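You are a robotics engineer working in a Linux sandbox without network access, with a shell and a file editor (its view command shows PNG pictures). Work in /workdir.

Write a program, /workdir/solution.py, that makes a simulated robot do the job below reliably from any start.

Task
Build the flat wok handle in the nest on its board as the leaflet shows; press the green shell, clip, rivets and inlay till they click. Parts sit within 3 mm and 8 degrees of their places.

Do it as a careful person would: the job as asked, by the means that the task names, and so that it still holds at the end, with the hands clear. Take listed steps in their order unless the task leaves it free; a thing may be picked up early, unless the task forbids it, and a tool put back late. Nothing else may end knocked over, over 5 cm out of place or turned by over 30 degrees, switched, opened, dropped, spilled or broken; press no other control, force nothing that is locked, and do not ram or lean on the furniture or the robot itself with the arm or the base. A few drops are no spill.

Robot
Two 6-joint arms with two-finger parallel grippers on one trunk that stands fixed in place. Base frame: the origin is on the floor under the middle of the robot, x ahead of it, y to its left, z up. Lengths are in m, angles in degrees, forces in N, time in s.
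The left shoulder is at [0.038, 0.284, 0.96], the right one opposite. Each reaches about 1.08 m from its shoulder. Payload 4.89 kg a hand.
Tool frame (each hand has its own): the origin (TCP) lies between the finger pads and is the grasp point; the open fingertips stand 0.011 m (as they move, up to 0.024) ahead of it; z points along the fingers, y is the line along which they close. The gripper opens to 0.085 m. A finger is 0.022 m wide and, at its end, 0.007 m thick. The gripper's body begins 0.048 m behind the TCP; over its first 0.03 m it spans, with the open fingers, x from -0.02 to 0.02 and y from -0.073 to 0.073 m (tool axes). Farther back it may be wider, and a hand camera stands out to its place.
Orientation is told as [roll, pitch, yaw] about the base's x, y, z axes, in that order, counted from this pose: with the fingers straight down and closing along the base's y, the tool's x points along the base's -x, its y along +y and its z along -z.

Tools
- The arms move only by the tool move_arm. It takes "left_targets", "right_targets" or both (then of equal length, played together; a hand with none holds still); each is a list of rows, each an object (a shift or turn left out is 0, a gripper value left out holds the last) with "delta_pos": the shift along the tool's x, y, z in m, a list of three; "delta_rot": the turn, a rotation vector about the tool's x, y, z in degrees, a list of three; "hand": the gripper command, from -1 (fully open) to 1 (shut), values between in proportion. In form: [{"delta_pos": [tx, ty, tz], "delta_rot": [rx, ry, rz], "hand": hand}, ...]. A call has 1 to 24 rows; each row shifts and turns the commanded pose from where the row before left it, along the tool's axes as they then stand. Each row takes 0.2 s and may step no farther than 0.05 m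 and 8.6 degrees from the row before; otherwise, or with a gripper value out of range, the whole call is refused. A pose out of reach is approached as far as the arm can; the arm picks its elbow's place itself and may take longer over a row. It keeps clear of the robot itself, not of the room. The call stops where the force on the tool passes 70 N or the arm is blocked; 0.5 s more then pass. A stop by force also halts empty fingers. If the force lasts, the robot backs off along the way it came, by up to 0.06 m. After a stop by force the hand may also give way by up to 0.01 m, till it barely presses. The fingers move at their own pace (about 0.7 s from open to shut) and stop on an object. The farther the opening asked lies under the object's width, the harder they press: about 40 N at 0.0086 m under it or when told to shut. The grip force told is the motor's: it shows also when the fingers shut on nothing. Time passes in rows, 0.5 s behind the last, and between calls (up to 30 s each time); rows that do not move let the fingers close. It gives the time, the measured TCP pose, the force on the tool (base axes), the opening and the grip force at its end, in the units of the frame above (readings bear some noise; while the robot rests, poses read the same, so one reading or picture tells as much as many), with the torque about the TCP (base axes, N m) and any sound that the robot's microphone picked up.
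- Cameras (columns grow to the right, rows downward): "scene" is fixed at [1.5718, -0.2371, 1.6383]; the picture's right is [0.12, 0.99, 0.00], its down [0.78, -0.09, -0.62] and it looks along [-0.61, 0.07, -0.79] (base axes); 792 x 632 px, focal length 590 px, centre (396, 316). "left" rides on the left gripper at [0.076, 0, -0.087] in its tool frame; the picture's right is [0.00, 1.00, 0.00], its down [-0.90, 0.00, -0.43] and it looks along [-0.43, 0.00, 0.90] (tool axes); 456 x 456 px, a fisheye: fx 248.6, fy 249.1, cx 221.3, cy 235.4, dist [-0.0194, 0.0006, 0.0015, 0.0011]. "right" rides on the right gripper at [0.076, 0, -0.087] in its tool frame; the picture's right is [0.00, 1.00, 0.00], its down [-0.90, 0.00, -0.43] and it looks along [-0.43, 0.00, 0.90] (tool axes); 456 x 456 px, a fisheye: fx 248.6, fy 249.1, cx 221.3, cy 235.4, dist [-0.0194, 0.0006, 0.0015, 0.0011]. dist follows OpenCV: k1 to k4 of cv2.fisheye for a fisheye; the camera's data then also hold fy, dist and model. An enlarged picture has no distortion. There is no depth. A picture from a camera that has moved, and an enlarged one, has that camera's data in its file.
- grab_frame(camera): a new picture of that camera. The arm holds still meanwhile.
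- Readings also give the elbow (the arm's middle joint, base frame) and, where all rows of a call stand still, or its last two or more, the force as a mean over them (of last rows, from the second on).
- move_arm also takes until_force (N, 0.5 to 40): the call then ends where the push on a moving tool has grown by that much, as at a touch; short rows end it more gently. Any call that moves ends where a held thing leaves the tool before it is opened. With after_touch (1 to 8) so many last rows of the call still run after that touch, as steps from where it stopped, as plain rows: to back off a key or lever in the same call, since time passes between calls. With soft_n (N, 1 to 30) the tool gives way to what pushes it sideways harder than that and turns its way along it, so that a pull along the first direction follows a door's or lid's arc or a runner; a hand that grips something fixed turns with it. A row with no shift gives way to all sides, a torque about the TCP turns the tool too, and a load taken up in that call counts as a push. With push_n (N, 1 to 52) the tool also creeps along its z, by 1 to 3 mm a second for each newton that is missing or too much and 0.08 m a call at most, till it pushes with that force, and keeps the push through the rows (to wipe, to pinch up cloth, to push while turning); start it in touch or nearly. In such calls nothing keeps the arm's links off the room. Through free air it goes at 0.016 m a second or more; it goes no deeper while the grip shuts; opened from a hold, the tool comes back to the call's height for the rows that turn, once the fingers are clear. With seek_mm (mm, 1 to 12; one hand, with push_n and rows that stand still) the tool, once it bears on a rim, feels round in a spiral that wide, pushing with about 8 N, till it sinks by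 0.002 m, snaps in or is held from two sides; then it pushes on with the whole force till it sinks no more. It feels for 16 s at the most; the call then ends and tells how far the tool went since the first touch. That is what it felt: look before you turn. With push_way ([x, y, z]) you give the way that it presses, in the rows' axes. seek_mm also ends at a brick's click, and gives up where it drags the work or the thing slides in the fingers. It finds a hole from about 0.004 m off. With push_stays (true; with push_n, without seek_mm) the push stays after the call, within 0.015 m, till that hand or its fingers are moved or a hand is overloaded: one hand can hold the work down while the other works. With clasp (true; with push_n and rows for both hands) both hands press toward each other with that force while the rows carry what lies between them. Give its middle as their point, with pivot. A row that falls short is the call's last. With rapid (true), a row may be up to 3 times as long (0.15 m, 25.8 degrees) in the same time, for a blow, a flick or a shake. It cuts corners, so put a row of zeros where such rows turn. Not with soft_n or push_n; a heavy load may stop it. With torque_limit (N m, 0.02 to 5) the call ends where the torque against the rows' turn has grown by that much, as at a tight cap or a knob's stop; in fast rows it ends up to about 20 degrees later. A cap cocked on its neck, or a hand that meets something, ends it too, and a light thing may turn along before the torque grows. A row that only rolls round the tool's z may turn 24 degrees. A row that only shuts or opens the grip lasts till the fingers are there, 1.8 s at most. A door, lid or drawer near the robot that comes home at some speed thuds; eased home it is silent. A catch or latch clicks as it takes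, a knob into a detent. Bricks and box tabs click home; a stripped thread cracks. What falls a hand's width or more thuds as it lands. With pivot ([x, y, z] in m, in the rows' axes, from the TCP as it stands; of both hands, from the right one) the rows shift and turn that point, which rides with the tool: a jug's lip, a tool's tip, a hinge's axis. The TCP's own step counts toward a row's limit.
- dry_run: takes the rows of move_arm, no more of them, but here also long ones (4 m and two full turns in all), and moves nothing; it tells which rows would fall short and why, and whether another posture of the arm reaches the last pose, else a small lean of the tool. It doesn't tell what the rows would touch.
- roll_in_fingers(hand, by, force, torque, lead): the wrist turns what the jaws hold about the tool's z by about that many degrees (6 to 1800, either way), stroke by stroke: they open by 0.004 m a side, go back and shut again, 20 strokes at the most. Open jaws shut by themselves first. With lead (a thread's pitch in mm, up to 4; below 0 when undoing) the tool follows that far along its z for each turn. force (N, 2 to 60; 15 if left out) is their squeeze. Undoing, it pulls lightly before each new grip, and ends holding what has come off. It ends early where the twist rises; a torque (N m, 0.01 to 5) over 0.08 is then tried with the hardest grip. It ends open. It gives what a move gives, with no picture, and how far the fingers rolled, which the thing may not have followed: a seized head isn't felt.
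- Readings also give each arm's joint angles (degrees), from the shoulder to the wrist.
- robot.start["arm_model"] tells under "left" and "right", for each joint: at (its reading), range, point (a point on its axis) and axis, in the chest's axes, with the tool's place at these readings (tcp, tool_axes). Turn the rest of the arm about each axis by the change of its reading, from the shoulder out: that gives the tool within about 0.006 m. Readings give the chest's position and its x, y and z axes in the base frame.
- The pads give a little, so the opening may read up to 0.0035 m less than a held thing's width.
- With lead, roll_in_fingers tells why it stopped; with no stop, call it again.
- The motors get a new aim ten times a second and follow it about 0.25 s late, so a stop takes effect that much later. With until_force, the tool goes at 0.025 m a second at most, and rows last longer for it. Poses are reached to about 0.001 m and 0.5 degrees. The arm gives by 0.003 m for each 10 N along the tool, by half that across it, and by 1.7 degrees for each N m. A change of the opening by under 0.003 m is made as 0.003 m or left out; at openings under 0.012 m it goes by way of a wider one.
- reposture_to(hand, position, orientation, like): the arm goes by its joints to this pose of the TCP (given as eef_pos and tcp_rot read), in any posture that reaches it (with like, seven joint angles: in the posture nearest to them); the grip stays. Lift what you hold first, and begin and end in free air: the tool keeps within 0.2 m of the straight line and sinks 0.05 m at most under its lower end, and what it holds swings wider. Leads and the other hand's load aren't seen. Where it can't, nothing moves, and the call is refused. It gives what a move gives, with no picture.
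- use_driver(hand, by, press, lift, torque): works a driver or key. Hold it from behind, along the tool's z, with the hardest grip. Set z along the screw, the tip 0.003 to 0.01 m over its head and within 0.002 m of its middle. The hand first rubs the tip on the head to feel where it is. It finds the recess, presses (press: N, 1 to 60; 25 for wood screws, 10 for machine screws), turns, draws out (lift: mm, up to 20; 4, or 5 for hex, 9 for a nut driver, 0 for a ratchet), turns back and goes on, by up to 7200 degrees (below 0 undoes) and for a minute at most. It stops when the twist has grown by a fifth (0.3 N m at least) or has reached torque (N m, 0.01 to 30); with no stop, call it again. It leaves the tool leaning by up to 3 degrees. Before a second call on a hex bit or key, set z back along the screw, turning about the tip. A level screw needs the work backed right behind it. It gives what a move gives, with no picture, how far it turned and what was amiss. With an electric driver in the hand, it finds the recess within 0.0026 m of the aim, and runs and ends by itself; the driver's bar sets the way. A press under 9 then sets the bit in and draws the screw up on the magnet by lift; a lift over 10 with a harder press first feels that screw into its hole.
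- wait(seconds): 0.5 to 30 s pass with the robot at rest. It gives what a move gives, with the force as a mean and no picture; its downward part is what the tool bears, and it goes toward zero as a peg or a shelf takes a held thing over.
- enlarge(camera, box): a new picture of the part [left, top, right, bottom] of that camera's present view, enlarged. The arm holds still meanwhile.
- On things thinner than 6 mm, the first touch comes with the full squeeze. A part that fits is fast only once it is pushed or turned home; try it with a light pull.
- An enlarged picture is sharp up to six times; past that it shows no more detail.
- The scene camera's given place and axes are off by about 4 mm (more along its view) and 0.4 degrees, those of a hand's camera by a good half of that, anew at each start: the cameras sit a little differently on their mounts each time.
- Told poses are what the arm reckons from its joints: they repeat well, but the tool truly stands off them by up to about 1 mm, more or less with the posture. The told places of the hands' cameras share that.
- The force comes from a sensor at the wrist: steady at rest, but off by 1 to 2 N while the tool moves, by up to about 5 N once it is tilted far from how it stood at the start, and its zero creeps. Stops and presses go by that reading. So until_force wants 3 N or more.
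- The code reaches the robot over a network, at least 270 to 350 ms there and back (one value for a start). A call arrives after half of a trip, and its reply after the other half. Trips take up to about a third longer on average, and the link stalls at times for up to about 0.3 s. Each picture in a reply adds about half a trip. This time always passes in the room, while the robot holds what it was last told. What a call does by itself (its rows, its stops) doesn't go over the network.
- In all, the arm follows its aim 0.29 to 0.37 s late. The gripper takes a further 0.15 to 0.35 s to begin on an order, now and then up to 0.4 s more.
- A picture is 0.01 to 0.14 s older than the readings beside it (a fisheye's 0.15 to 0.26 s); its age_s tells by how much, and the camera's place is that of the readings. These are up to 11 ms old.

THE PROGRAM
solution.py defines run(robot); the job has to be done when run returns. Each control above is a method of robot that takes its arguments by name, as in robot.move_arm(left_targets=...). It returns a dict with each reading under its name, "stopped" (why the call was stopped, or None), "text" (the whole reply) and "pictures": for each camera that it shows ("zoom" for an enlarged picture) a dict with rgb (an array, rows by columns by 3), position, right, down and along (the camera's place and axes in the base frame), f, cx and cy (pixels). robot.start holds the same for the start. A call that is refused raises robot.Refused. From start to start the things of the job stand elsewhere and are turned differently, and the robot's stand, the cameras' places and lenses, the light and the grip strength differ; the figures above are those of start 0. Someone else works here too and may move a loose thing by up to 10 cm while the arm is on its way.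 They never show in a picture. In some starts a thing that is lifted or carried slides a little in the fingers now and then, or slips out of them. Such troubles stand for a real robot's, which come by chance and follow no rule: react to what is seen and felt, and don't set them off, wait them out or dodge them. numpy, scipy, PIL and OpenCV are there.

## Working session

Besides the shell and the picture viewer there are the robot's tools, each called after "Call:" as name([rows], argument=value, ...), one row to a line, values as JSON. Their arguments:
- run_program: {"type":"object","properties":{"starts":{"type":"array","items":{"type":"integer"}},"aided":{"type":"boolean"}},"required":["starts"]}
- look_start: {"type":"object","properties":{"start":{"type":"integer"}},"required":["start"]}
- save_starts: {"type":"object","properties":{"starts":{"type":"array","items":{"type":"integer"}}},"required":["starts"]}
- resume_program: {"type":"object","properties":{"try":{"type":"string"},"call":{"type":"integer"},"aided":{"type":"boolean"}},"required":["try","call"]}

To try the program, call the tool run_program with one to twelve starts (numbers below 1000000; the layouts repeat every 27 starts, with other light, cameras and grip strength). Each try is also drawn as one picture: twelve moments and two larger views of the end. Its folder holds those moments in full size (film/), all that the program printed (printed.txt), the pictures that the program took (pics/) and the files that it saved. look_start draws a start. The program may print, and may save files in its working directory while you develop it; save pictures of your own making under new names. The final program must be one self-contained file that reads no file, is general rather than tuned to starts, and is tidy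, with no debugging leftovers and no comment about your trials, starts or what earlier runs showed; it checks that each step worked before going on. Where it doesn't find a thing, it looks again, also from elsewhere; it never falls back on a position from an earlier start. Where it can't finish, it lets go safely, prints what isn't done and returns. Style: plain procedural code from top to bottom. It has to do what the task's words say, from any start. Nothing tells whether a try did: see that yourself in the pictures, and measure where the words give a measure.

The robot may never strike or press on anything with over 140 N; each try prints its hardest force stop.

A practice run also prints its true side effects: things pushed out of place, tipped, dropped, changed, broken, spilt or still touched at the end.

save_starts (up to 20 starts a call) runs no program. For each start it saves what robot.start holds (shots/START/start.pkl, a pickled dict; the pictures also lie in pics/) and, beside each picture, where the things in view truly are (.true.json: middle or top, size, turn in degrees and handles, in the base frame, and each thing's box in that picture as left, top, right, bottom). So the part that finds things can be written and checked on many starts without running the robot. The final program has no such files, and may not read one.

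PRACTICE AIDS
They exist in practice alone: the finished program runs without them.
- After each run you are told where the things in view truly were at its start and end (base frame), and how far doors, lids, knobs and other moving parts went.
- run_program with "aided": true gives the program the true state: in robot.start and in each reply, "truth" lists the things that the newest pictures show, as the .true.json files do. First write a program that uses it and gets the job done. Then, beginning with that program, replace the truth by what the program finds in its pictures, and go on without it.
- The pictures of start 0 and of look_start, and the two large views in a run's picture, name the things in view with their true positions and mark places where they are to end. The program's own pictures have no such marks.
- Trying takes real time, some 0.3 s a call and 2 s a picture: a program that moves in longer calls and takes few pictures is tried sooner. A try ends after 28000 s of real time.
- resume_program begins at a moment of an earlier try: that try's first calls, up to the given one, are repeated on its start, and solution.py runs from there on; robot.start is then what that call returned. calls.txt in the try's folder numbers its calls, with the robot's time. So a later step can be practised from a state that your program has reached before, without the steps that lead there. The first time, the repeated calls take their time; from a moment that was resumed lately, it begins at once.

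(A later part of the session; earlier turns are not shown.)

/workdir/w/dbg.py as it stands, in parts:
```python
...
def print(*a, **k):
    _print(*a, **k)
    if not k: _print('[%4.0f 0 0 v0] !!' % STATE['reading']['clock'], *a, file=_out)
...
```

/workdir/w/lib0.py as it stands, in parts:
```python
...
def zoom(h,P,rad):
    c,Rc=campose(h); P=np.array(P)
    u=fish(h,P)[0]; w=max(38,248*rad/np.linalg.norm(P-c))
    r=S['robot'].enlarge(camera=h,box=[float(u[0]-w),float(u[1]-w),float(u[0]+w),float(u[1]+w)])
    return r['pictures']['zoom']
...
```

Call:
run_program(starts=[1012,1013,1014,1015,1016,1017,1018,1019,1020,1021,1022,1023])

```text
start 1012: the program ran to its end; ended at 895 s after 428 calls; force stops 0; side effects: none; picture: runs/035_start1012/film.png
truly, at the start (base frame, m): bracket tang middle [0.799, -0.06, 0.772], turned -172.0 degrees; white heat block middle [0.68, 0.045, 0.765], turned 58.0 degrees; balance block middle [0.786, 0.036, 0.766], turned 78.0 degrees; brass hole liner middle [0.892, -0.048, 0.769], turned -28.0 degrees; green upper shell middle [0.953, -0.185, 0.767], turned 123.0 degrees; steel neck clip middle [0.629, 0.077, 0.762], turned 117.0 degrees; black push rivet middle [0.586, 0.001, 0.765], turned 107.0 degrees; black push rivet middle [0.975, -0.106, 0.765], turned -85.0 degrees; red grip inlay middle [0.643, -0.021, 0.771], turned -45.0 degrees; wok handle middle [0.744, 0.377, 0.759], turned -39.0 degrees; speckled wok middle [0.947, 0.237, 0.794], turned -29.0 degrees; handle parts board middle [0.817, -0.095, 0.759], turned -45.0 degrees; black lower shell middle [0.873, -0.215, 0.766], turned -45.0 degrees
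truly, at the end (base frame, m): bracket tang middle [0.829, -0.171, 0.776], turned -43.0 degrees; white heat block middle [0.838, -0.18, 0.772], turned -43.0 degrees; balance block middle [0.879, -0.22, 0.77], turned -45.0 degrees; brass hole liner middle [0.921, -0.262, 0.773], turned 100.0 degrees; green upper shell middle [0.873, -0.216, 0.776], turned -45.0 degrees; steel neck clip middle [0.819, -0.162, 0.774], turned -45.0 degrees; black push rivet middle [0.828, -0.171, 0.782], turned 180.0 degrees; black push rivet middle [0.846, -0.189, 0.782], turned 92.0 degrees; red grip inlay middle [0.883, -0.225, 0.786], turned 135.0 degrees; ring-handled wok middle [0.706, 0.588, 0.825], turned -23.0 degrees
truly, parts that move: tie rod end cap slides from 0 (shut) to 80 (open) mm: -0 at the start, -0 to -0 on the way, -0 at the end
The brass hole liner: it is no longer where it was seen.
The green upper shell: it slipped out of the fingers.
The red grip inlay: it slipped out of the fingers.

start 1013: the program ran to its end; ended at 675 s after 366 calls; force stops 0; side effects: none; picture: runs/035_start1013/film.png
truly, at the start (base frame, m): bracket tang middle [0.785, 0.028, 0.772], turned -45.0 degrees; white heat block middle [0.671, 0.146, 0.765], turned -66.0 degrees; balance block middle [0.643, -0.066, 0.766], turned 145.0 degrees; brass hole liner middle [0.747, -0.066, 0.769], turned -109.0 degrees; green upper shell middle [0.912, -0.106, 0.767], turned -45.0 degrees; steel neck clip middle [0.886, -0.155, 0.764], turned 72.0 degrees; black push rivet middle [0.82, -0.1, 0.765], turned -137.0 degrees; black push rivet middle [0.747, 0.081, 0.765], turned -169.0 degrees; red grip inlay middle [0.608, 0.014, 0.771], turned -45.0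 degrees; handle parts board middle [0.781, -0.06, 0.759], turned -45.0 degrees; black lower shell middle [0.838, -0.18, 0.766], turned -45.0 degrees; wok handle middle [0.708, 0.412, 0.759], turned -39.0 degrees
truly, at the end (base frame, m): bracket tang middle [0.792, -0.137, 0.776], turned -44.0 degrees; white heat block middle [0.802, -0.145, 0.772], turned 136.0 degrees; balance block middle [0.842, -0.186, 0.77], turned 136.0 degrees; brass hole liner middle [0.885, -0.227, 0.773], turned 159.0 degrees; green upper shell middle [0.838, -0.181, 0.776], turned -44.0 degrees; steel neck clip middle [0.783, -0.127, 0.774], turned -44.0 degrees; black push rivet middle [0.792, -0.136, 0.782], turned -14.0 degrees; black push rivet middle [0.811, -0.154, 0.782], turned -106.0 degrees; red grip inlay middle [0.847, -0.19, 0.786], turned 136.0 degrees; wok handle middle [0.708, 0.412, 0.759], turned -39.0 degrees; ring-handled wok middle [0.671, 0.623, 0.825], turned -23.0 degrees; speckled riveted wok middle [0.687, 0.612, 0.806], turned -21.0 degrees
truly, parts that move: tie rod end cap slides from 0 (shut) to 80 (open) mm: -0 at the start, -0 to -0 on the way, -0 at the end

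start 1014: the program ran to its end; ended at 663 s after 352 calls; force stops 0; side effects: none; picture: runs/035_start1014/film.png
truly, at the start (base frame, m): bracket tang middle [0.65, 0.098, 0.772], turned 109.0 degrees; white heat block middle [0.786, 0.062, 0.765], turned -180.0 degrees; balance block middle [0.495, 0.17, 0.762], turned 6.0 degrees; brass hole liner middle [0.827, -0.112, 0.769], turned -133.0 degrees; green upper shell middle [0.9, -0.089, 0.767], turned -47.0 degrees; steel neck clip middle [0.592, 0.241, 0.764], turned 141.0 degrees; black push rivet middle [0.71, 0.036, 0.765], turned -96.0 degrees; black push rivet middle [0.5, 0.04, 0.755], turned 70.0 degrees; red grip inlay middle [0.537, 0.085, 0.771], turned -45.0 degrees; black lower shell middle [0.767, -0.109, 0.766], turned -45.0 degrees; handle parts board middle [0.711, 0.011, 0.759], turned -45.0 degrees; wok handle middle [0.638, 0.483, 0.759], turned -39.0 degrees; speckled wok middle [0.841, 0.343, 0.794], turned -29.0 degrees; screwdriver middle [0.823, 0.368, 0.773], turned 51.0 degrees
truly, at the end (base frame, m): bracket tang middle [0.723, -0.065, 0.776], turned -44.0 degrees; white heat block middle [0.732, -0.074, 0.772], turned 136.0 degrees; balance block middle [0.774, -0.115, 0.77], turned -45.0 degrees; brass hole liner middle [0.816, -0.156, 0.773], turned 141.0 degrees; green upper shell middle [0.768, -0.11, 0.776], turned -45.0 degrees; steel neck clip middle [0.714, -0.055, 0.774], turned -45.0 degrees; black push rivet middle [0.741, -0.083, 0.782], turned 117.0 degrees; black push rivet middle [0.723, -0.065, 0.782], turned -53.0 degrees; red grip inlay middle [0.777, -0.119, 0.786], turned 135.0 degrees; wok handle middle [0.638, 0.483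, 0.759], turned -39.0 degrees; ring-handled wok middle [0.6, 0.694, 0.825], turned -23.0 degrees; speckled riveted wok middle [0.616, 0.683, 0.806], turned -21.0 degrees
truly, parts that move: tie rod end cap slides from 0 (shut) to 80 (open) mm: -0 at the start, -0 to -0 on the way, -0 at the end

start 1015: the program ran to its end; ended at 805 s after 398 calls; force stops 0; side effects: none; picture: runs/035_start1015/film.png
truly, at the start (base frame, m): bracket tang middle [0.747, 0.144, 0.772], turned -133.0 degrees; white heat block middle [0.673, 0.205, 0.765], turned 136.0 degrees; balance block middle [0.807, 0.047, 0.766], turned -33.0 degrees; brass hole liner middle [0.703, 0.278, 0.769], turned -32.0 degrees; green upper shell middle [0.948, 0.0, 0.767], turned -45.0 degrees; steel neck clip middle [0.73, 0.011, 0.764], turned -134.0 degrees; black push rivet middle [0.784, -0.071, 0.765], turned 90.0 degrees; black push rivet middle [0.759, 0.213, 0.765], turned -135.0 degrees; red grip inlay middle [0.643, 0.12, 0.771], turned -45.0 degrees; black lower shell middle [0.873, -0.074, 0.766], turned -45.0 degrees; handle parts board middle [0.817, 0.046, 0.759], turned -45.0 degrees
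truly, at the end (base frame, m): bracket tang middle [0.83, -0.031, 0.776], turned -43.0 degrees; white heat block middle [0.84, -0.04, 0.772], turned 137.0 degrees; brass hole liner middle [0.923, -0.121, 0.773], turned -15.0 degrees; green upper shell middle [0.875, -0.076, 0.776], turned -45.0 degrees; steel neck clip middle [0.821, -0.021, 0.774], turned -45.0 degrees; black push rivet middle [0.83, -0.031, 0.782], turned 93.0 degrees; black push rivet middle [0.848, -0.049, 0.782], turned 177.0 degrees; red grip inlay middle [0.885, -0.085, 0.786], turned 135.0 degrees
truly, parts that move: tie rod end cap slides from 0 (shut) to 80 (open) mm: -0 at the start, -0 to -0 on the way, -0 at the end
The balance block: the fingers did not get hold of it.
The brass hole liner: it slipped out of the fingers.

start 1016: the program ran to its end; ended at 922 s after 447 calls; force stops 0; side effects: none; picture: runs/035_start1016/film.png
truly, at the start (base frame, m): bracket tang middle [0.794, 0.012, 0.772], turned -133.0 degrees; white heat block middle [0.722, 0.121, 0.765], turned -109.0 degrees; balance block middle [0.716, 0.015, 0.766], turned -128.0 degrees; brass hole liner middle [0.774, -0.174, 0.769], turned 175.0 degrees; green upper shell middle [0.945, -0.113, 0.767], turned -139.0 degrees; steel neck clip middle [0.862, -0.061, 0.764], turned -64.0 degrees; black push rivet middle [0.924, -0.201, 0.765], turned 52.0 degrees; black push rivet middle [0.992, -0.163, 0.765], turned 100.0 degrees; red grip inlay middle [0.643, -0.021, 0.771], turned -45.0 degrees; wok handle middle [0.744, 0.377, 0.759], turned -39.0 degrees; speckled wok middle [0.947, 0.237, 0.794], turned -29.0 degrees; screwdriver middle [0.929, 0.262, 0.773], turned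 51.0 degrees; ring-handled wok middle [0.706, 0.588, 0.825], turned -23.0 degrees; speckled riveted wok middle [0.722, 0.577, 0.806], turned -21.0 degrees
truly, at the end (base frame, m): bracket tang middle [0.829, -0.17, 0.776], turned -44.0 degrees; white heat block middle [0.838, -0.179, 0.772], turned 136.0 degrees; balance block middle [0.879, -0.22, 0.77], turned 135.0 degrees; brass hole liner middle [0.92, -0.261, 0.773], turned 121.0 degrees; green upper shell middle [0.874, -0.215, 0.776], turned -45.0 degrees; steel neck clip middle [0.819, -0.16, 0.774], turned -45.0 degrees; black push rivet middle [0.847, -0.188, 0.782], turned -20.0 degrees; black push rivet middle [0.828, -0.17, 0.782], turned -170.0 degrees; red grip inlay middle [0.883, -0.224, 0.786], turned 135.0 degrees
truly, parts that move: tie rod end cap slides from 0 (shut) to 80 (open) mm: -0 at the start, -0 to -0 on the way, -0 at the end
The balance block: it slipped out of the fingers.
The green upper shell: it slipped out of the fingers.

start 1017: the program ran to its end; ended at 823 s after 393 calls; force stops 0; side effects: none; picture: runs/035_start1017/film.png
truly, at the start (base frame, m): bracket tang middle [0.769, 0.047, 0.772], turned 170.0 degrees; white heat block middle [0.734, 0.118, 0.765], turned 43.0 degrees; balance block middle [0.686, -0.117, 0.766], turned -133.0 degrees; brass hole liner middle [0.828, -0.078, 0.769], turned 118.0 degrees; green upper shell middle [0.92, -0.142, 0.767], turned 134.0 degrees; steel neck clip middle [0.763, -0.167, 0.764], turned -57.0 degrees; black push rivet middle [0.967, -0.11, 0.765], turned -161.0 degrees; black push rivet middle [0.691, -0.012, 0.765], turned 118.0 degrees; red grip inlay middle [0.643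, -0.021, 0.771], turned -45.0 degrees; wok handle middle [0.744, 0.377, 0.759], turned -39.0 degrees; black lower shell middle [0.873, -0.215, 0.766], turned -45.0 degrees
truly, at the end (base frame, m): bracket tang middle [0.829, -0.172, 0.776], turned -44.0 degrees; white heat block middle [0.838, -0.181, 0.772], turned -44.0 degrees; balance block middle [0.879, -0.221, 0.77], turned 135.0 degrees; brass hole liner middle [0.922, -0.262, 0.773], turned -134.0 degrees; green upper shell middle [0.875, -0.216, 0.776], turned -44.0 degrees; steel neck clip middle [0.82, -0.162, 0.774], turned -45.0 degrees; black push rivet middle [0.829, -0.171, 0.782], turned -176.0 degrees; black push rivet middle [0.847, -0.19, 0.782], turned 115.0 degrees; red grip inlay middle [0.884, -0.225, 0.786], turned 136.0 degrees; ring-handled wok middle [0.706, 0.588, 0.825], turned -23.0 degrees
truly, parts that move: tie rod end cap slides from 0 (shut) to 80 (open) mm: -0 at the start, -0 to -0 on the way, -0 at the end
The bracket tang: it is not seen in the fingers.

start 1018: the program ran to its end; ended at 742 s after 388 calls; force stops 0; side effects: none; picture: runs/035_start1018/film.png
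truly, at the start (base frame, m): bracket tang middle [0.804, 0.004, 0.772], turned 29.0 degrees; white heat block middle [0.675, 0.096, 0.765], turned 40.0 degrees; balance block middle [0.928, -0.032, 0.762], turned 50.0 degrees; brass hole liner middle [0.685, 0.183, 0.769], turned 129.0 degrees; green upper shell middle [0.912, -0.106, 0.767], turned -45.0 degrees; steel neck clip middle [0.559, 0.002, 0.764], turned -143.0 degrees; black push rivet middle [0.641, -0.03, 0.765], turned -124.0 degrees; black push rivet middle [0.75, -0.07, 0.765], turned -100.0 degrees; red grip inlay middle [0.608, 0.014, 0.771], turned -45.0 degrees; handle parts board middle [0.781, -0.06, 0.759], turned -45.0 degrees; black lower shell middle [0.838, -0.18, 0.766], turned -45.0 degrees; wok handle middle [0.708, 0.412, 0.759], turned -39.0 degrees
truly, at the end (base frame, m): bracket tang middle [0.792, -0.136, 0.776], turned -44.0 degrees; white heat block middle [0.801, -0.144, 0.772], turned -44.0 degrees; balance block middle [0.842, -0.185, 0.77], turned -45.0 degrees; brass hole liner middle [0.884, -0.226, 0.773], turned -4.0 degrees; green upper shell middle [0.837, -0.18, 0.776], turned -45.0 degrees; steel neck clip middle [0.783, -0.125, 0.774], turned -46.0 degrees; black push rivet middle [0.792, -0.135, 0.782], turned -69.0 degrees; black push rivet middle [0.81, -0.153, 0.782], turned -124.0 degrees; red grip inlay middle [0.846, -0.189, 0.786], turned 135.0 degrees; ring-handled wok middle [0.671, 0.623, 0.825], turned -23.0 degrees; wok handle middle [0.708, 0.412, 0.759], turned -39.0 degrees; speckled riveted wok middle [0.687, 0.612, 0.806], turned -21.0 degrees
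truly, parts that move: tie rod end cap slides from 0 (shut) to 80 (open) mm: -0 at the start, -0 to -0 on the way, -0 at the end
The first rivet: it is no longer where it was seen.

start 1019: the program ran to its end; ended at 764 s after 384 calls; force stops 0; side effects: none; picture: runs/035_start1019/film.png
truly, at the start (base frame, m): bracket tang middle [0.734, 0.036, 0.772], turned -36.0 degrees; white heat block middle [0.626, 0.117, 0.765], turned -45.0 degrees; balance block middle [0.558, 0.076, 0.766], turned 97.0 degrees; brass hole liner middle [0.575, 0.154, 0.769], turned 154.0 degrees; green upper shell middle [0.855, -0.145, 0.767], turned 138.0 degrees; steel neck clip middle [0.878, -0.062, 0.76], turned 85.0 degrees; black push rivet middle [0.838, -0.002, 0.758], turned 120.0 degrees; black push rivet middle [0.664, -0.165, 0.765], turned -16.0 degrees; red grip inlay middle [0.537, 0.014, 0.771], turned -45.0 degrees; black lower shell middle [0.767, -0.18, 0.766], turned -45.0 degrees; speckled wok middle [0.841, 0.273, 0.794], turned -29.0 degrees; wok handle middle [0.638, 0.412, 0.759], turned -39.0 degrees; screwdriver middle [0.823, 0.297, 0.773], turned 51.0 degrees; handle parts board middle [0.711, -0.06, 0.759], turned -45.0 degrees; ring-handled wok middle [0.6, 0.623, 0.825], turned -23.0 degrees; speckled riveted wok middle [0.616, 0.613, 0.806], turned -21.0 degrees
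truly, at the end (base frame, m): bracket tang middle [0.724, -0.135, 0.776], turned -45.0 degrees; white heat block middle [0.732, -0.144, 0.772], turned -45.0 degrees; balance block middle [0.773, -0.185, 0.77], turned -45.0 degrees; brass hole liner middle [0.814, -0.227, 0.773], turned 33.0 degrees; green upper shell middle [0.768, -0.18, 0.776], turned -45.0 degrees; steel neck clip middle [0.714, -0.125, 0.774], turned -46.0 degrees; black push rivet middle [0.741, -0.153, 0.782], turned -148.0 degrees; black push rivet middle [0.723, -0.135, 0.782], turned -79.0 degrees; red grip inlay middle [0.777, -0.189, 0.786], turned -46.0 degrees; ring-handled wok middle [0.6, 0.623, 0.825], turned -23.0 degrees; wok handle middle [0.638, 0.412, 0.759], turned -39.0 degrees; speckled riveted wok middle [0.616, 0.613, 0.806], turned -21.0 degrees
truly, parts that move: tie rod end cap slides from 0 (shut) to 80 (open) mm: -0 at the start, -0 to -0 on the way, -0 at the end
The bracket tang: it is no longer where it was seen.

start 1020: the program ran to its end; ended at 819 s after 417 calls; force stops 0; side effects: none; picture: runs/035_start1020/film.png
truly, at the start (base frame, m): bracket tang middle [0.624, 0.169, 0.772], turned 108.0 degrees; white heat block middle [0.67, 0.243, 0.765], turned 62.0 degrees; balance block middle [0.639, -0.017, 0.762], turned 134.0 degrees; brass hole liner middle [0.75, 0.059, 0.769], turned -87.0 degrees; green upper shell middle [0.867, 0.023, 0.767], turned 138.0 degrees; steel neck clip middle [0.571, 0.229, 0.76], turned -173.0 degrees; black push rivet middle [0.722, 0.223, 0.765], turned -173.0 degrees; black push rivet middle [0.799, 0.111, 0.765], turned -125.0 degrees; red grip inlay middle [0.573, 0.12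, 0.771], turned -45.0 degrees; black lower shell middle [0.803, -0.074, 0.766], turned -45.0 degrees; wok handle middle [0.673, 0.518, 0.759], turned -39.0 degrees; handle parts board middle [0.746, 0.046, 0.759], turned -45.0 degrees
truly, at the end (base frame, m): bracket tang middle [0.759, -0.03, 0.776], turned -45.0 degrees; white heat block middle [0.768, -0.039, 0.772], turned -45.0 degrees; balance block middle [0.808, -0.079, 0.77], turned 136.0 degrees; brass hole liner middle [0.85, -0.12, 0.773], turned -128.0 degrees; green upper shell middle [0.803, -0.074, 0.776], turned -45.0 degrees; steel neck clip middle [0.749, -0.02, 0.774], turned -45.0 degrees; black push rivet middle [0.758, -0.029, 0.782], turned -84.0 degrees; black push rivet middle [0.776, -0.048, 0.782], turned -177.0 degrees; red grip inlay middle [0.812, -0.084, 0.786], turned -45.0 degrees; wok handle middle [0.673, 0.518, 0.759], turned -39.0 degrees
The balance block: it slipped out of the fingers.
The red grip inlay: it slipped out of the fingers.

start 1021: the program ran to its end; ended at 727 s after 368 calls; force stops 0; side effects: none; picture: runs/035_start1021/film.png
truly, at the start (base frame, m): bracket tang middle [0.813, 0.09, 0.772], turned -27.0 degrees; white heat block middle [0.716, 0.165, 0.765], turned -48.0 degrees; balance block middle [0.623, 0.172, 0.766], turned 37.0 degrees; brass hole liner middle [0.718, -0.081, 0.769], turned -131.0 degrees; green upper shell middle [0.923, -0.098, 0.767], turned 134.0 degrees; steel neck clip middle [0.659, -0.042, 0.76], turned -153.0 degrees; black push rivet middle [0.583, 0.026, 0.755], turned -114.0 degrees; black push rivet middle [0.707, 0.038, 0.765], turned 98.0 degrees; red grip inlay middle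 [0.608, 0.085, 0.771], turned -45.0 degrees; screw middle [0.771, 0.403, 0.818], turned 61.0 degrees; screw middle [0.785, 0.415, 0.806], turned 70.0 degrees; screw middle [0.788, 0.432, 0.818], turned 60.0 degrees; wok handle middle [0.708, 0.482, 0.759], turned -39.0 degrees; speckled wok middle [0.911, 0.343, 0.794], turned -29.0 degrees; screwdriver middle [0.894, 0.367, 0.773], turned 51.0 degrees; handle parts board middle [0.781, 0.011, 0.759], turned -45.0 degrees
truly, at the end (base frame, m): bracket tang middle [0.795, -0.065, 0.776], turned -45.0 degrees; white heat block middle [0.804, -0.074, 0.772], turned -45.0 degrees; balance block middle [0.845, -0.115, 0.77], turned -45.0 degrees; brass hole liner middle [0.886, -0.157, 0.773], turned 32.0 degrees; green upper shell middle [0.839, -0.111, 0.776], turned -45.0 degrees; steel neck clip middle [0.785, -0.056, 0.774], turned -45.0 degrees; black push rivet middle [0.794, -0.065, 0.782], turned -34.0 degrees; black push rivet middle [0.812, -0.084, 0.782], turned 24.0 degrees; red grip inlay middle [0.848, -0.12, 0.786], turned 135.0 degrees; wok handle middle [0.708, 0.482, 0.759], turned -39.0 degrees; screw middle [0.771, 0.403, 0.818], turned 61.0 degrees
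truly, parts that move: tie rod end cap slides from 0 (shut) to 80 (open) mm: -0 at the start, -0 to -0 on the way, -0 at the end
The steel neck clip: it slipped out of the fingers.

start 1022: the program ran to its end; ended at 733 s after 360 calls; force stops 0; side effects: none; picture: runs/035_start1022/film.png
truly, at the start (base frame, m): bracket tang middle [0.821, -0.007, 0.772], turned -45.0 degrees; white heat block middle [0.68, 0.044, 0.765], turned 57.0 degrees; balance block middle [0.72, 0.016, 0.766], turned 51.0 degrees; brass hole liner middle [0.878, -0.034, 0.769], turned 108.0 degrees; green upper shell middle [0.948, -0.141, 0.767], turned -45.0 degrees; steel neck clip middle [0.767, -0.123, 0.764], turned 165.0 degrees; black push rivet middle [0.698, 0.123, 0.765], turned -19.0 degrees; black push rivet middle [0.58, 0.088, 0.755], turned 87.0 degrees; red grip inlay middle [0.643, -0.021, 0.771], turned -45.0 degrees; screw middle [0.807, 0.297, 0.818], turned 61.0 degrees; screw middle [0.823, 0.326, 0.818], turned 60.0 degrees; nut middle [0.77, 0.32, 0.752], turned 59.0 degrees; wok handle middle [0.744, 0.377, 0.759], turned -39.0 degrees; speckled wok middle [0.947, 0.237, 0.794], turned -29.0 degrees; screwdriver middle [0.929, 0.262, 0.773], turned 51.0 degrees; handle parts board middle [0.817, -0.095, 0.759], turned -45.0 degrees
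truly, at the end (base frame, m): bracket tang middle [0.829, -0.172, 0.776], turned -45.0 degrees; white heat block middle [0.838, -0.181, 0.772], turned -45.0 degrees; balance block middle [0.879, -0.222, 0.77], turned -45.0 degrees; brass hole liner middle [0.921, -0.263, 0.773], turned -3.0 degrees; green upper shell middle [0.875, -0.217, 0.776], turned -45.0 degrees; steel neck clip middle [0.82, -0.162, 0.774], turned -46.0 degrees; black push rivet middle [0.848, -0.19, 0.782], turned -57.0 degrees; black push rivet middle [0.83, -0.171, 0.782], turned 168.0 degrees; red grip inlay middle [0.884, -0.226, 0.786], turned 135.0 degrees
truly, parts that move: tie rod end cap slides from 0 (shut) to 80 (open) mm: -0 at the start, -0 to -0 on the way, -0 at the end

start 1023: the program ran to its end; ended at 802 s after 422 calls; force stops 0; side effects: none; picture: runs/035_start1023/film.png
truly, at the start (base frame, m): bracket tang middle [0.714, 0.099, 0.772], turned -45.0 degrees; white heat block middle [0.707, 0.001, 0.765], turned 15.0 degrees; balance block middle [0.612, 0.093, 0.766], turned -155.0 degrees; brass hole liner middle [0.841, -0.111, 0.769], turned 131.0 degrees; green upper shell middle [0.892, -0.088, 0.767], turned -53.0 degrees; steel neck clip middle [0.538, 0.007, 0.755], turned 3.0 degrees; black push rivet middle [0.659, 0.134, 0.765], turned -14.0 degrees; black push rivet middle [0.773, -0.051, 0.765], turned 93.0 degrees; red grip inlay middle [0.537, 0.085, 0.771], turned -45.0 degrees; black lower shell middle [0.767, -0.11, 0.766], turned -45.0 degrees; wok handle middle [0.638, 0.482, 0.759], turned -39.0 degrees; handle parts board middle [0.711, 0.011, 0.759], turned -45.0 degrees
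truly, at the end (base frame, m): bracket tang middle [0.723, -0.065, 0.776], turned -46.0 degrees; white heat block middle [0.732, -0.074, 0.772], turned 135.0 degrees; balance block middle [0.773, -0.114, 0.77], turned 135.0 degrees; brass hole liner middle [0.814, -0.156, 0.773], turned 101.0 degrees; green upper shell middle [0.768, -0.109, 0.776], turned -45.0 degrees; steel neck clip middle [0.713, -0.055, 0.774], turned -45.0 degrees; black push rivet middle [0.741, -0.083, 0.782], turned 83.0 degrees; black push rivet middle [0.723, -0.064, 0.782], turned -22.0 degrees; red grip inlay middle [0.777, -0.119, 0.786], turned 135.0 degrees; wok handle middle [0.638, 0.482, 0.759], turned -39.0 degrees; ring-handled wok middle [0.6, 0.693, 0.825], turned -23.0 degrees; speckled riveted wok middle [0.616, 0.683, 0.806], turned -21.0 degrees
truly, parts that move: tie rod end cap slides from 0 (shut) to 80 (open) mm: -0 at the start, -0 to -0 on the way, -0 at the end
The white heat block: it slipped out of the fingers.
The balance block: it slipped out of the fingers.
The second rivet: it slipped out of the fingers.
```

```bash
cd /workdir; cat > w/t46.py <<'E'
import numpy as np
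# true end middles (mm) and headings, copied from the reply: tang, white, balance, liner, green, clip, rivet, rivet, inlay
E={1012:[(829,-171,776,-43),(838,-180,772,-43),(879,-220,770,-45),(921,-262,773),(873,-216,776,-45),(819,-162,774,-45),(828,-171,782),(846,-189,782),(883,-225,786,135)],
1013:[(792,-137,776,-44),(802,-145,772,136),(842,-186,770,136),(885,-227,773),(838,-181,776,-44),(783,-127,774,-44),(792,-136,782),(811,-154,782),(847,-190,786,136)],
1014:[(723,-65,776,-44),(732,-74,772,136),(774,-115,770,-45),(816,-156,773),(768,-110,776,-45),(714,-55,774,-45),(723,-65,782),(741,-83,782),(777,-119,786,135)],
1015:[(830,-31,776,-43),(840,-40,772,137),None,(923,-121,773),(875,-76,776,-45),(821,-21,774,-45),(830,-31,782),(848,-49,782),(885,-85,786,135)],
1016:[(829,-170,776,-44),(838,-179,772,136),(879,-220,770,135),(920,-261,773),(874,-215,776,-45),(819,-160,774,-45),(828,-170,782),(847,-188,782),(883,-224,786,135)],
1017:[(829,-172,776,-44),(838,-181,772,-44),(879,-221,770,135),(922,-262,773),(875,-216,776,-44),(820,-162,774,-45),(829,-171,782),(847,-190,782),(884,-225,786,136)],
1018:[(792,-136,776,-44),(801,-144,772,-44),(842,-185,770,-45),(884,-226,773),(837,-180,776,-45),(783,-125,774,-46),(792,-135,782),(810,-153,782),(846,-189,786,135)],
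1019:[(724,-135,776,-45),(732,-144,772,-45),(773,-185,770,-45),(814,-227,773),(768,-180,776,-45),(714,-125,774,-46),(723,-135,782),(741,-153,782),(777,-189,786,-46)],
1020:[(759,-30,776,-45),(768,-39,772,-45),(808,-79,770,136),(850,-120,773),(803,-74,776,-45),(749,-20,774,-45),(758,-29,782),(776,-48,782),(812,-84,786,-45)],
1021:[(795,-65,776,-45),(804,-74,772,-45),(845,-115,770,-45),(886,-157,773),(839,-111,776,-45),(785,-56,774,-45),(794,-65,782),(812,-84,782),(848,-120,786,135)],
1022:[(829,-172,776,-45),(838,-181,772,-45),(879,-222,770,-45),(921,-263,773),(875,-217,776,-45),(820,-162,774,-46),(830,-171,782),(848,-190,782),(884,-226,786,135)],
1023:[(723,-65,776,-46),(732,-74,772,135),(773,-114,770,135),(814,-156,773),(768,-109,776,-45),(713,-55,774,-45),(723,-64,782),(741,-83,782),(777,-119,786,135)]}
X=[-63.3,-50.8,7.2,66.1,0,-76.8,-64.05,-38.05,13]; Zs=[776,772,770,773,776,774,782,782,786]
for s,P in E.items():
    g=P[4]; a=np.radians(g[3]); u=np.array([np.cos(a),np.sin(a)])
    d=[np.linalg.norm([*(np.array(p[:2])-g[:2]-x*u),p[2]-z]) for p,x,z in zip(P,X,Zs) if p]
    t=[abs((p[3]-g[3]+90)%180-90) for p in P if p and len(p)>3]
    print(s,'worst offset %.1f mm, worst turn %d deg'%(max(d),max(t)))
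E
python w/t46.py; python - <<'E'
from PIL import Image
import glob
ims=[]
for s in range(1012,1024):
    im=Image.open(f'/workdir/runs/035_start{s}/film.png'); ims.append(im.crop((69,600,571,1000)))
W=Image.new('RGB',(502*4,400*3))
for i,im in enumerate(ims): W.paste(im,(502*(i%4),400*(i//4)))
W.save('/workdir/w/ends.png'); print(sorted(glob.glob('/workdir/runs/035_start1012/film/*'))[-4:], sorted(glob.glob('/workdir/runs/035_start1012/pics/*.png'))[-4:])
ims=[Image.open(sorted(glob.glob(f'/workdir/runs/035_start{s}/pics/*.png'))[-1]).convert('RGB') for s in range(1012,1024)]
W=Image.new('RGB',(400*4,330*3))
for i,im in enumerate(ims): im.thumbnail((400,330)); W.paste(im,(400*(i%4),330*(i//4)))
W.save('/workdir/w/last.png')
E
```

```text
1012 worst offset 1.5 mm, worst turn 2 deg
1013 worst offset 1.2 mm, worst turn 0 deg
1014 worst offset 1.5 mm, worst turn 1 deg
1015 worst offset 2.1 mm, worst turn 2 deg
1016 worst offset 1.0 mm, worst turn 1 deg
1017 worst offset 1.2 mm, worst turn 1 deg
1018 worst offset 0.8 mm, worst turn 1 deg
1019 worst offset 0.8 mm, worst turn 1 deg
1020 worst offset 1.3 mm, worst turn 1 deg
1021 worst offset 1.5 mm, worst turn 0 deg
1022 worst offset 1.3 mm, worst turn 1 deg
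1023 worst offset 0.9 mm, worst turn 1 deg
['/workdir/runs/035_start1012/film/08_432s.png', '/workdir/runs/035_start1012/film/09_537s.png', '/workdir/runs/035_start1012/film/10_755s.png', '/workdir/runs/035_start1012/film/11_895s.png'] ['/workdir/runs/035_start1012/pics/471_zoom.png', '/workdir/runs/035_start1012/pics/472_zoom.png', '/workdir/runs/035_start1012/pics/474_zoom.png', '/workdir/runs/035_start1012/pics/475_zoom.png']
```

View /workdir/w/last.png

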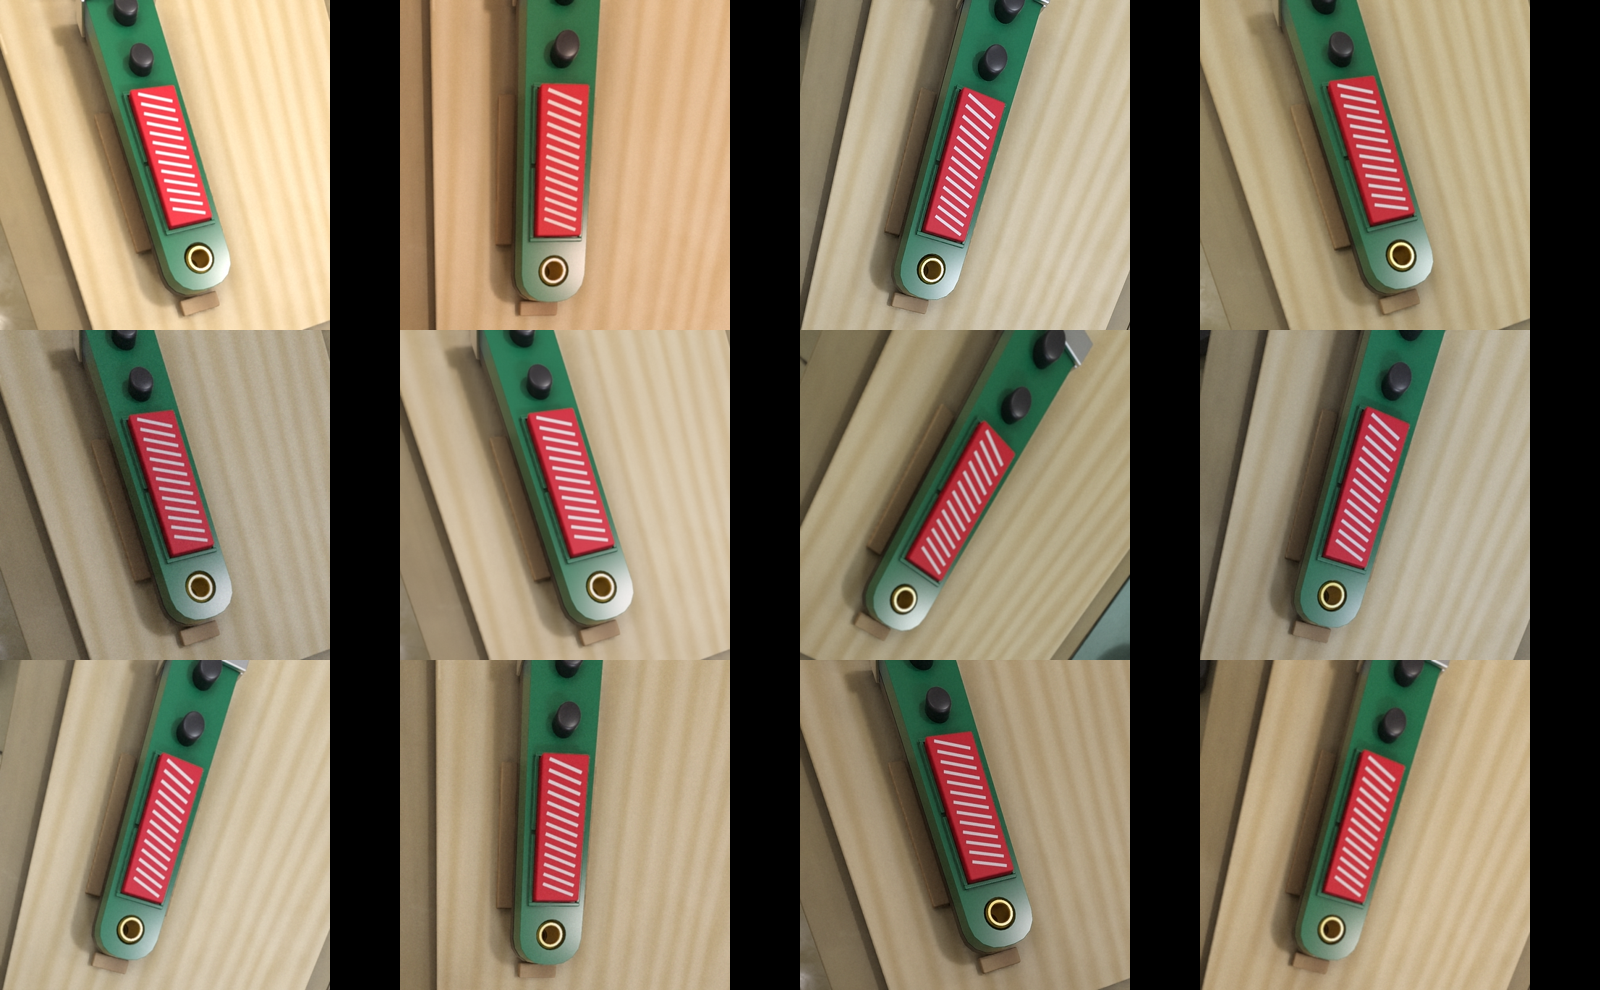

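```bash
cd /workdir; python - <<'E'
from PIL import Image
import glob,numpy as np
fs=sorted(glob.glob('/workdir/runs/035_start1015/pics/*zoom.png'))
pick=fs[64:88:2]
W=Image.new('RGB',(300*6,300*2))
for i,f in enumerate(pick):
    im=Image.open(f).convert('RGB'); im.thumbnail((300,300)); W.paste(im,(300*(i%6),300*(i//6)))
W.save('/workdir/w/b1015.png'); print(len(fs))
E
md5sum solution.py
```

```text
139
ccb7bcb5c9bf8e1c1e25c41e8d1c7b51  solution.py
```

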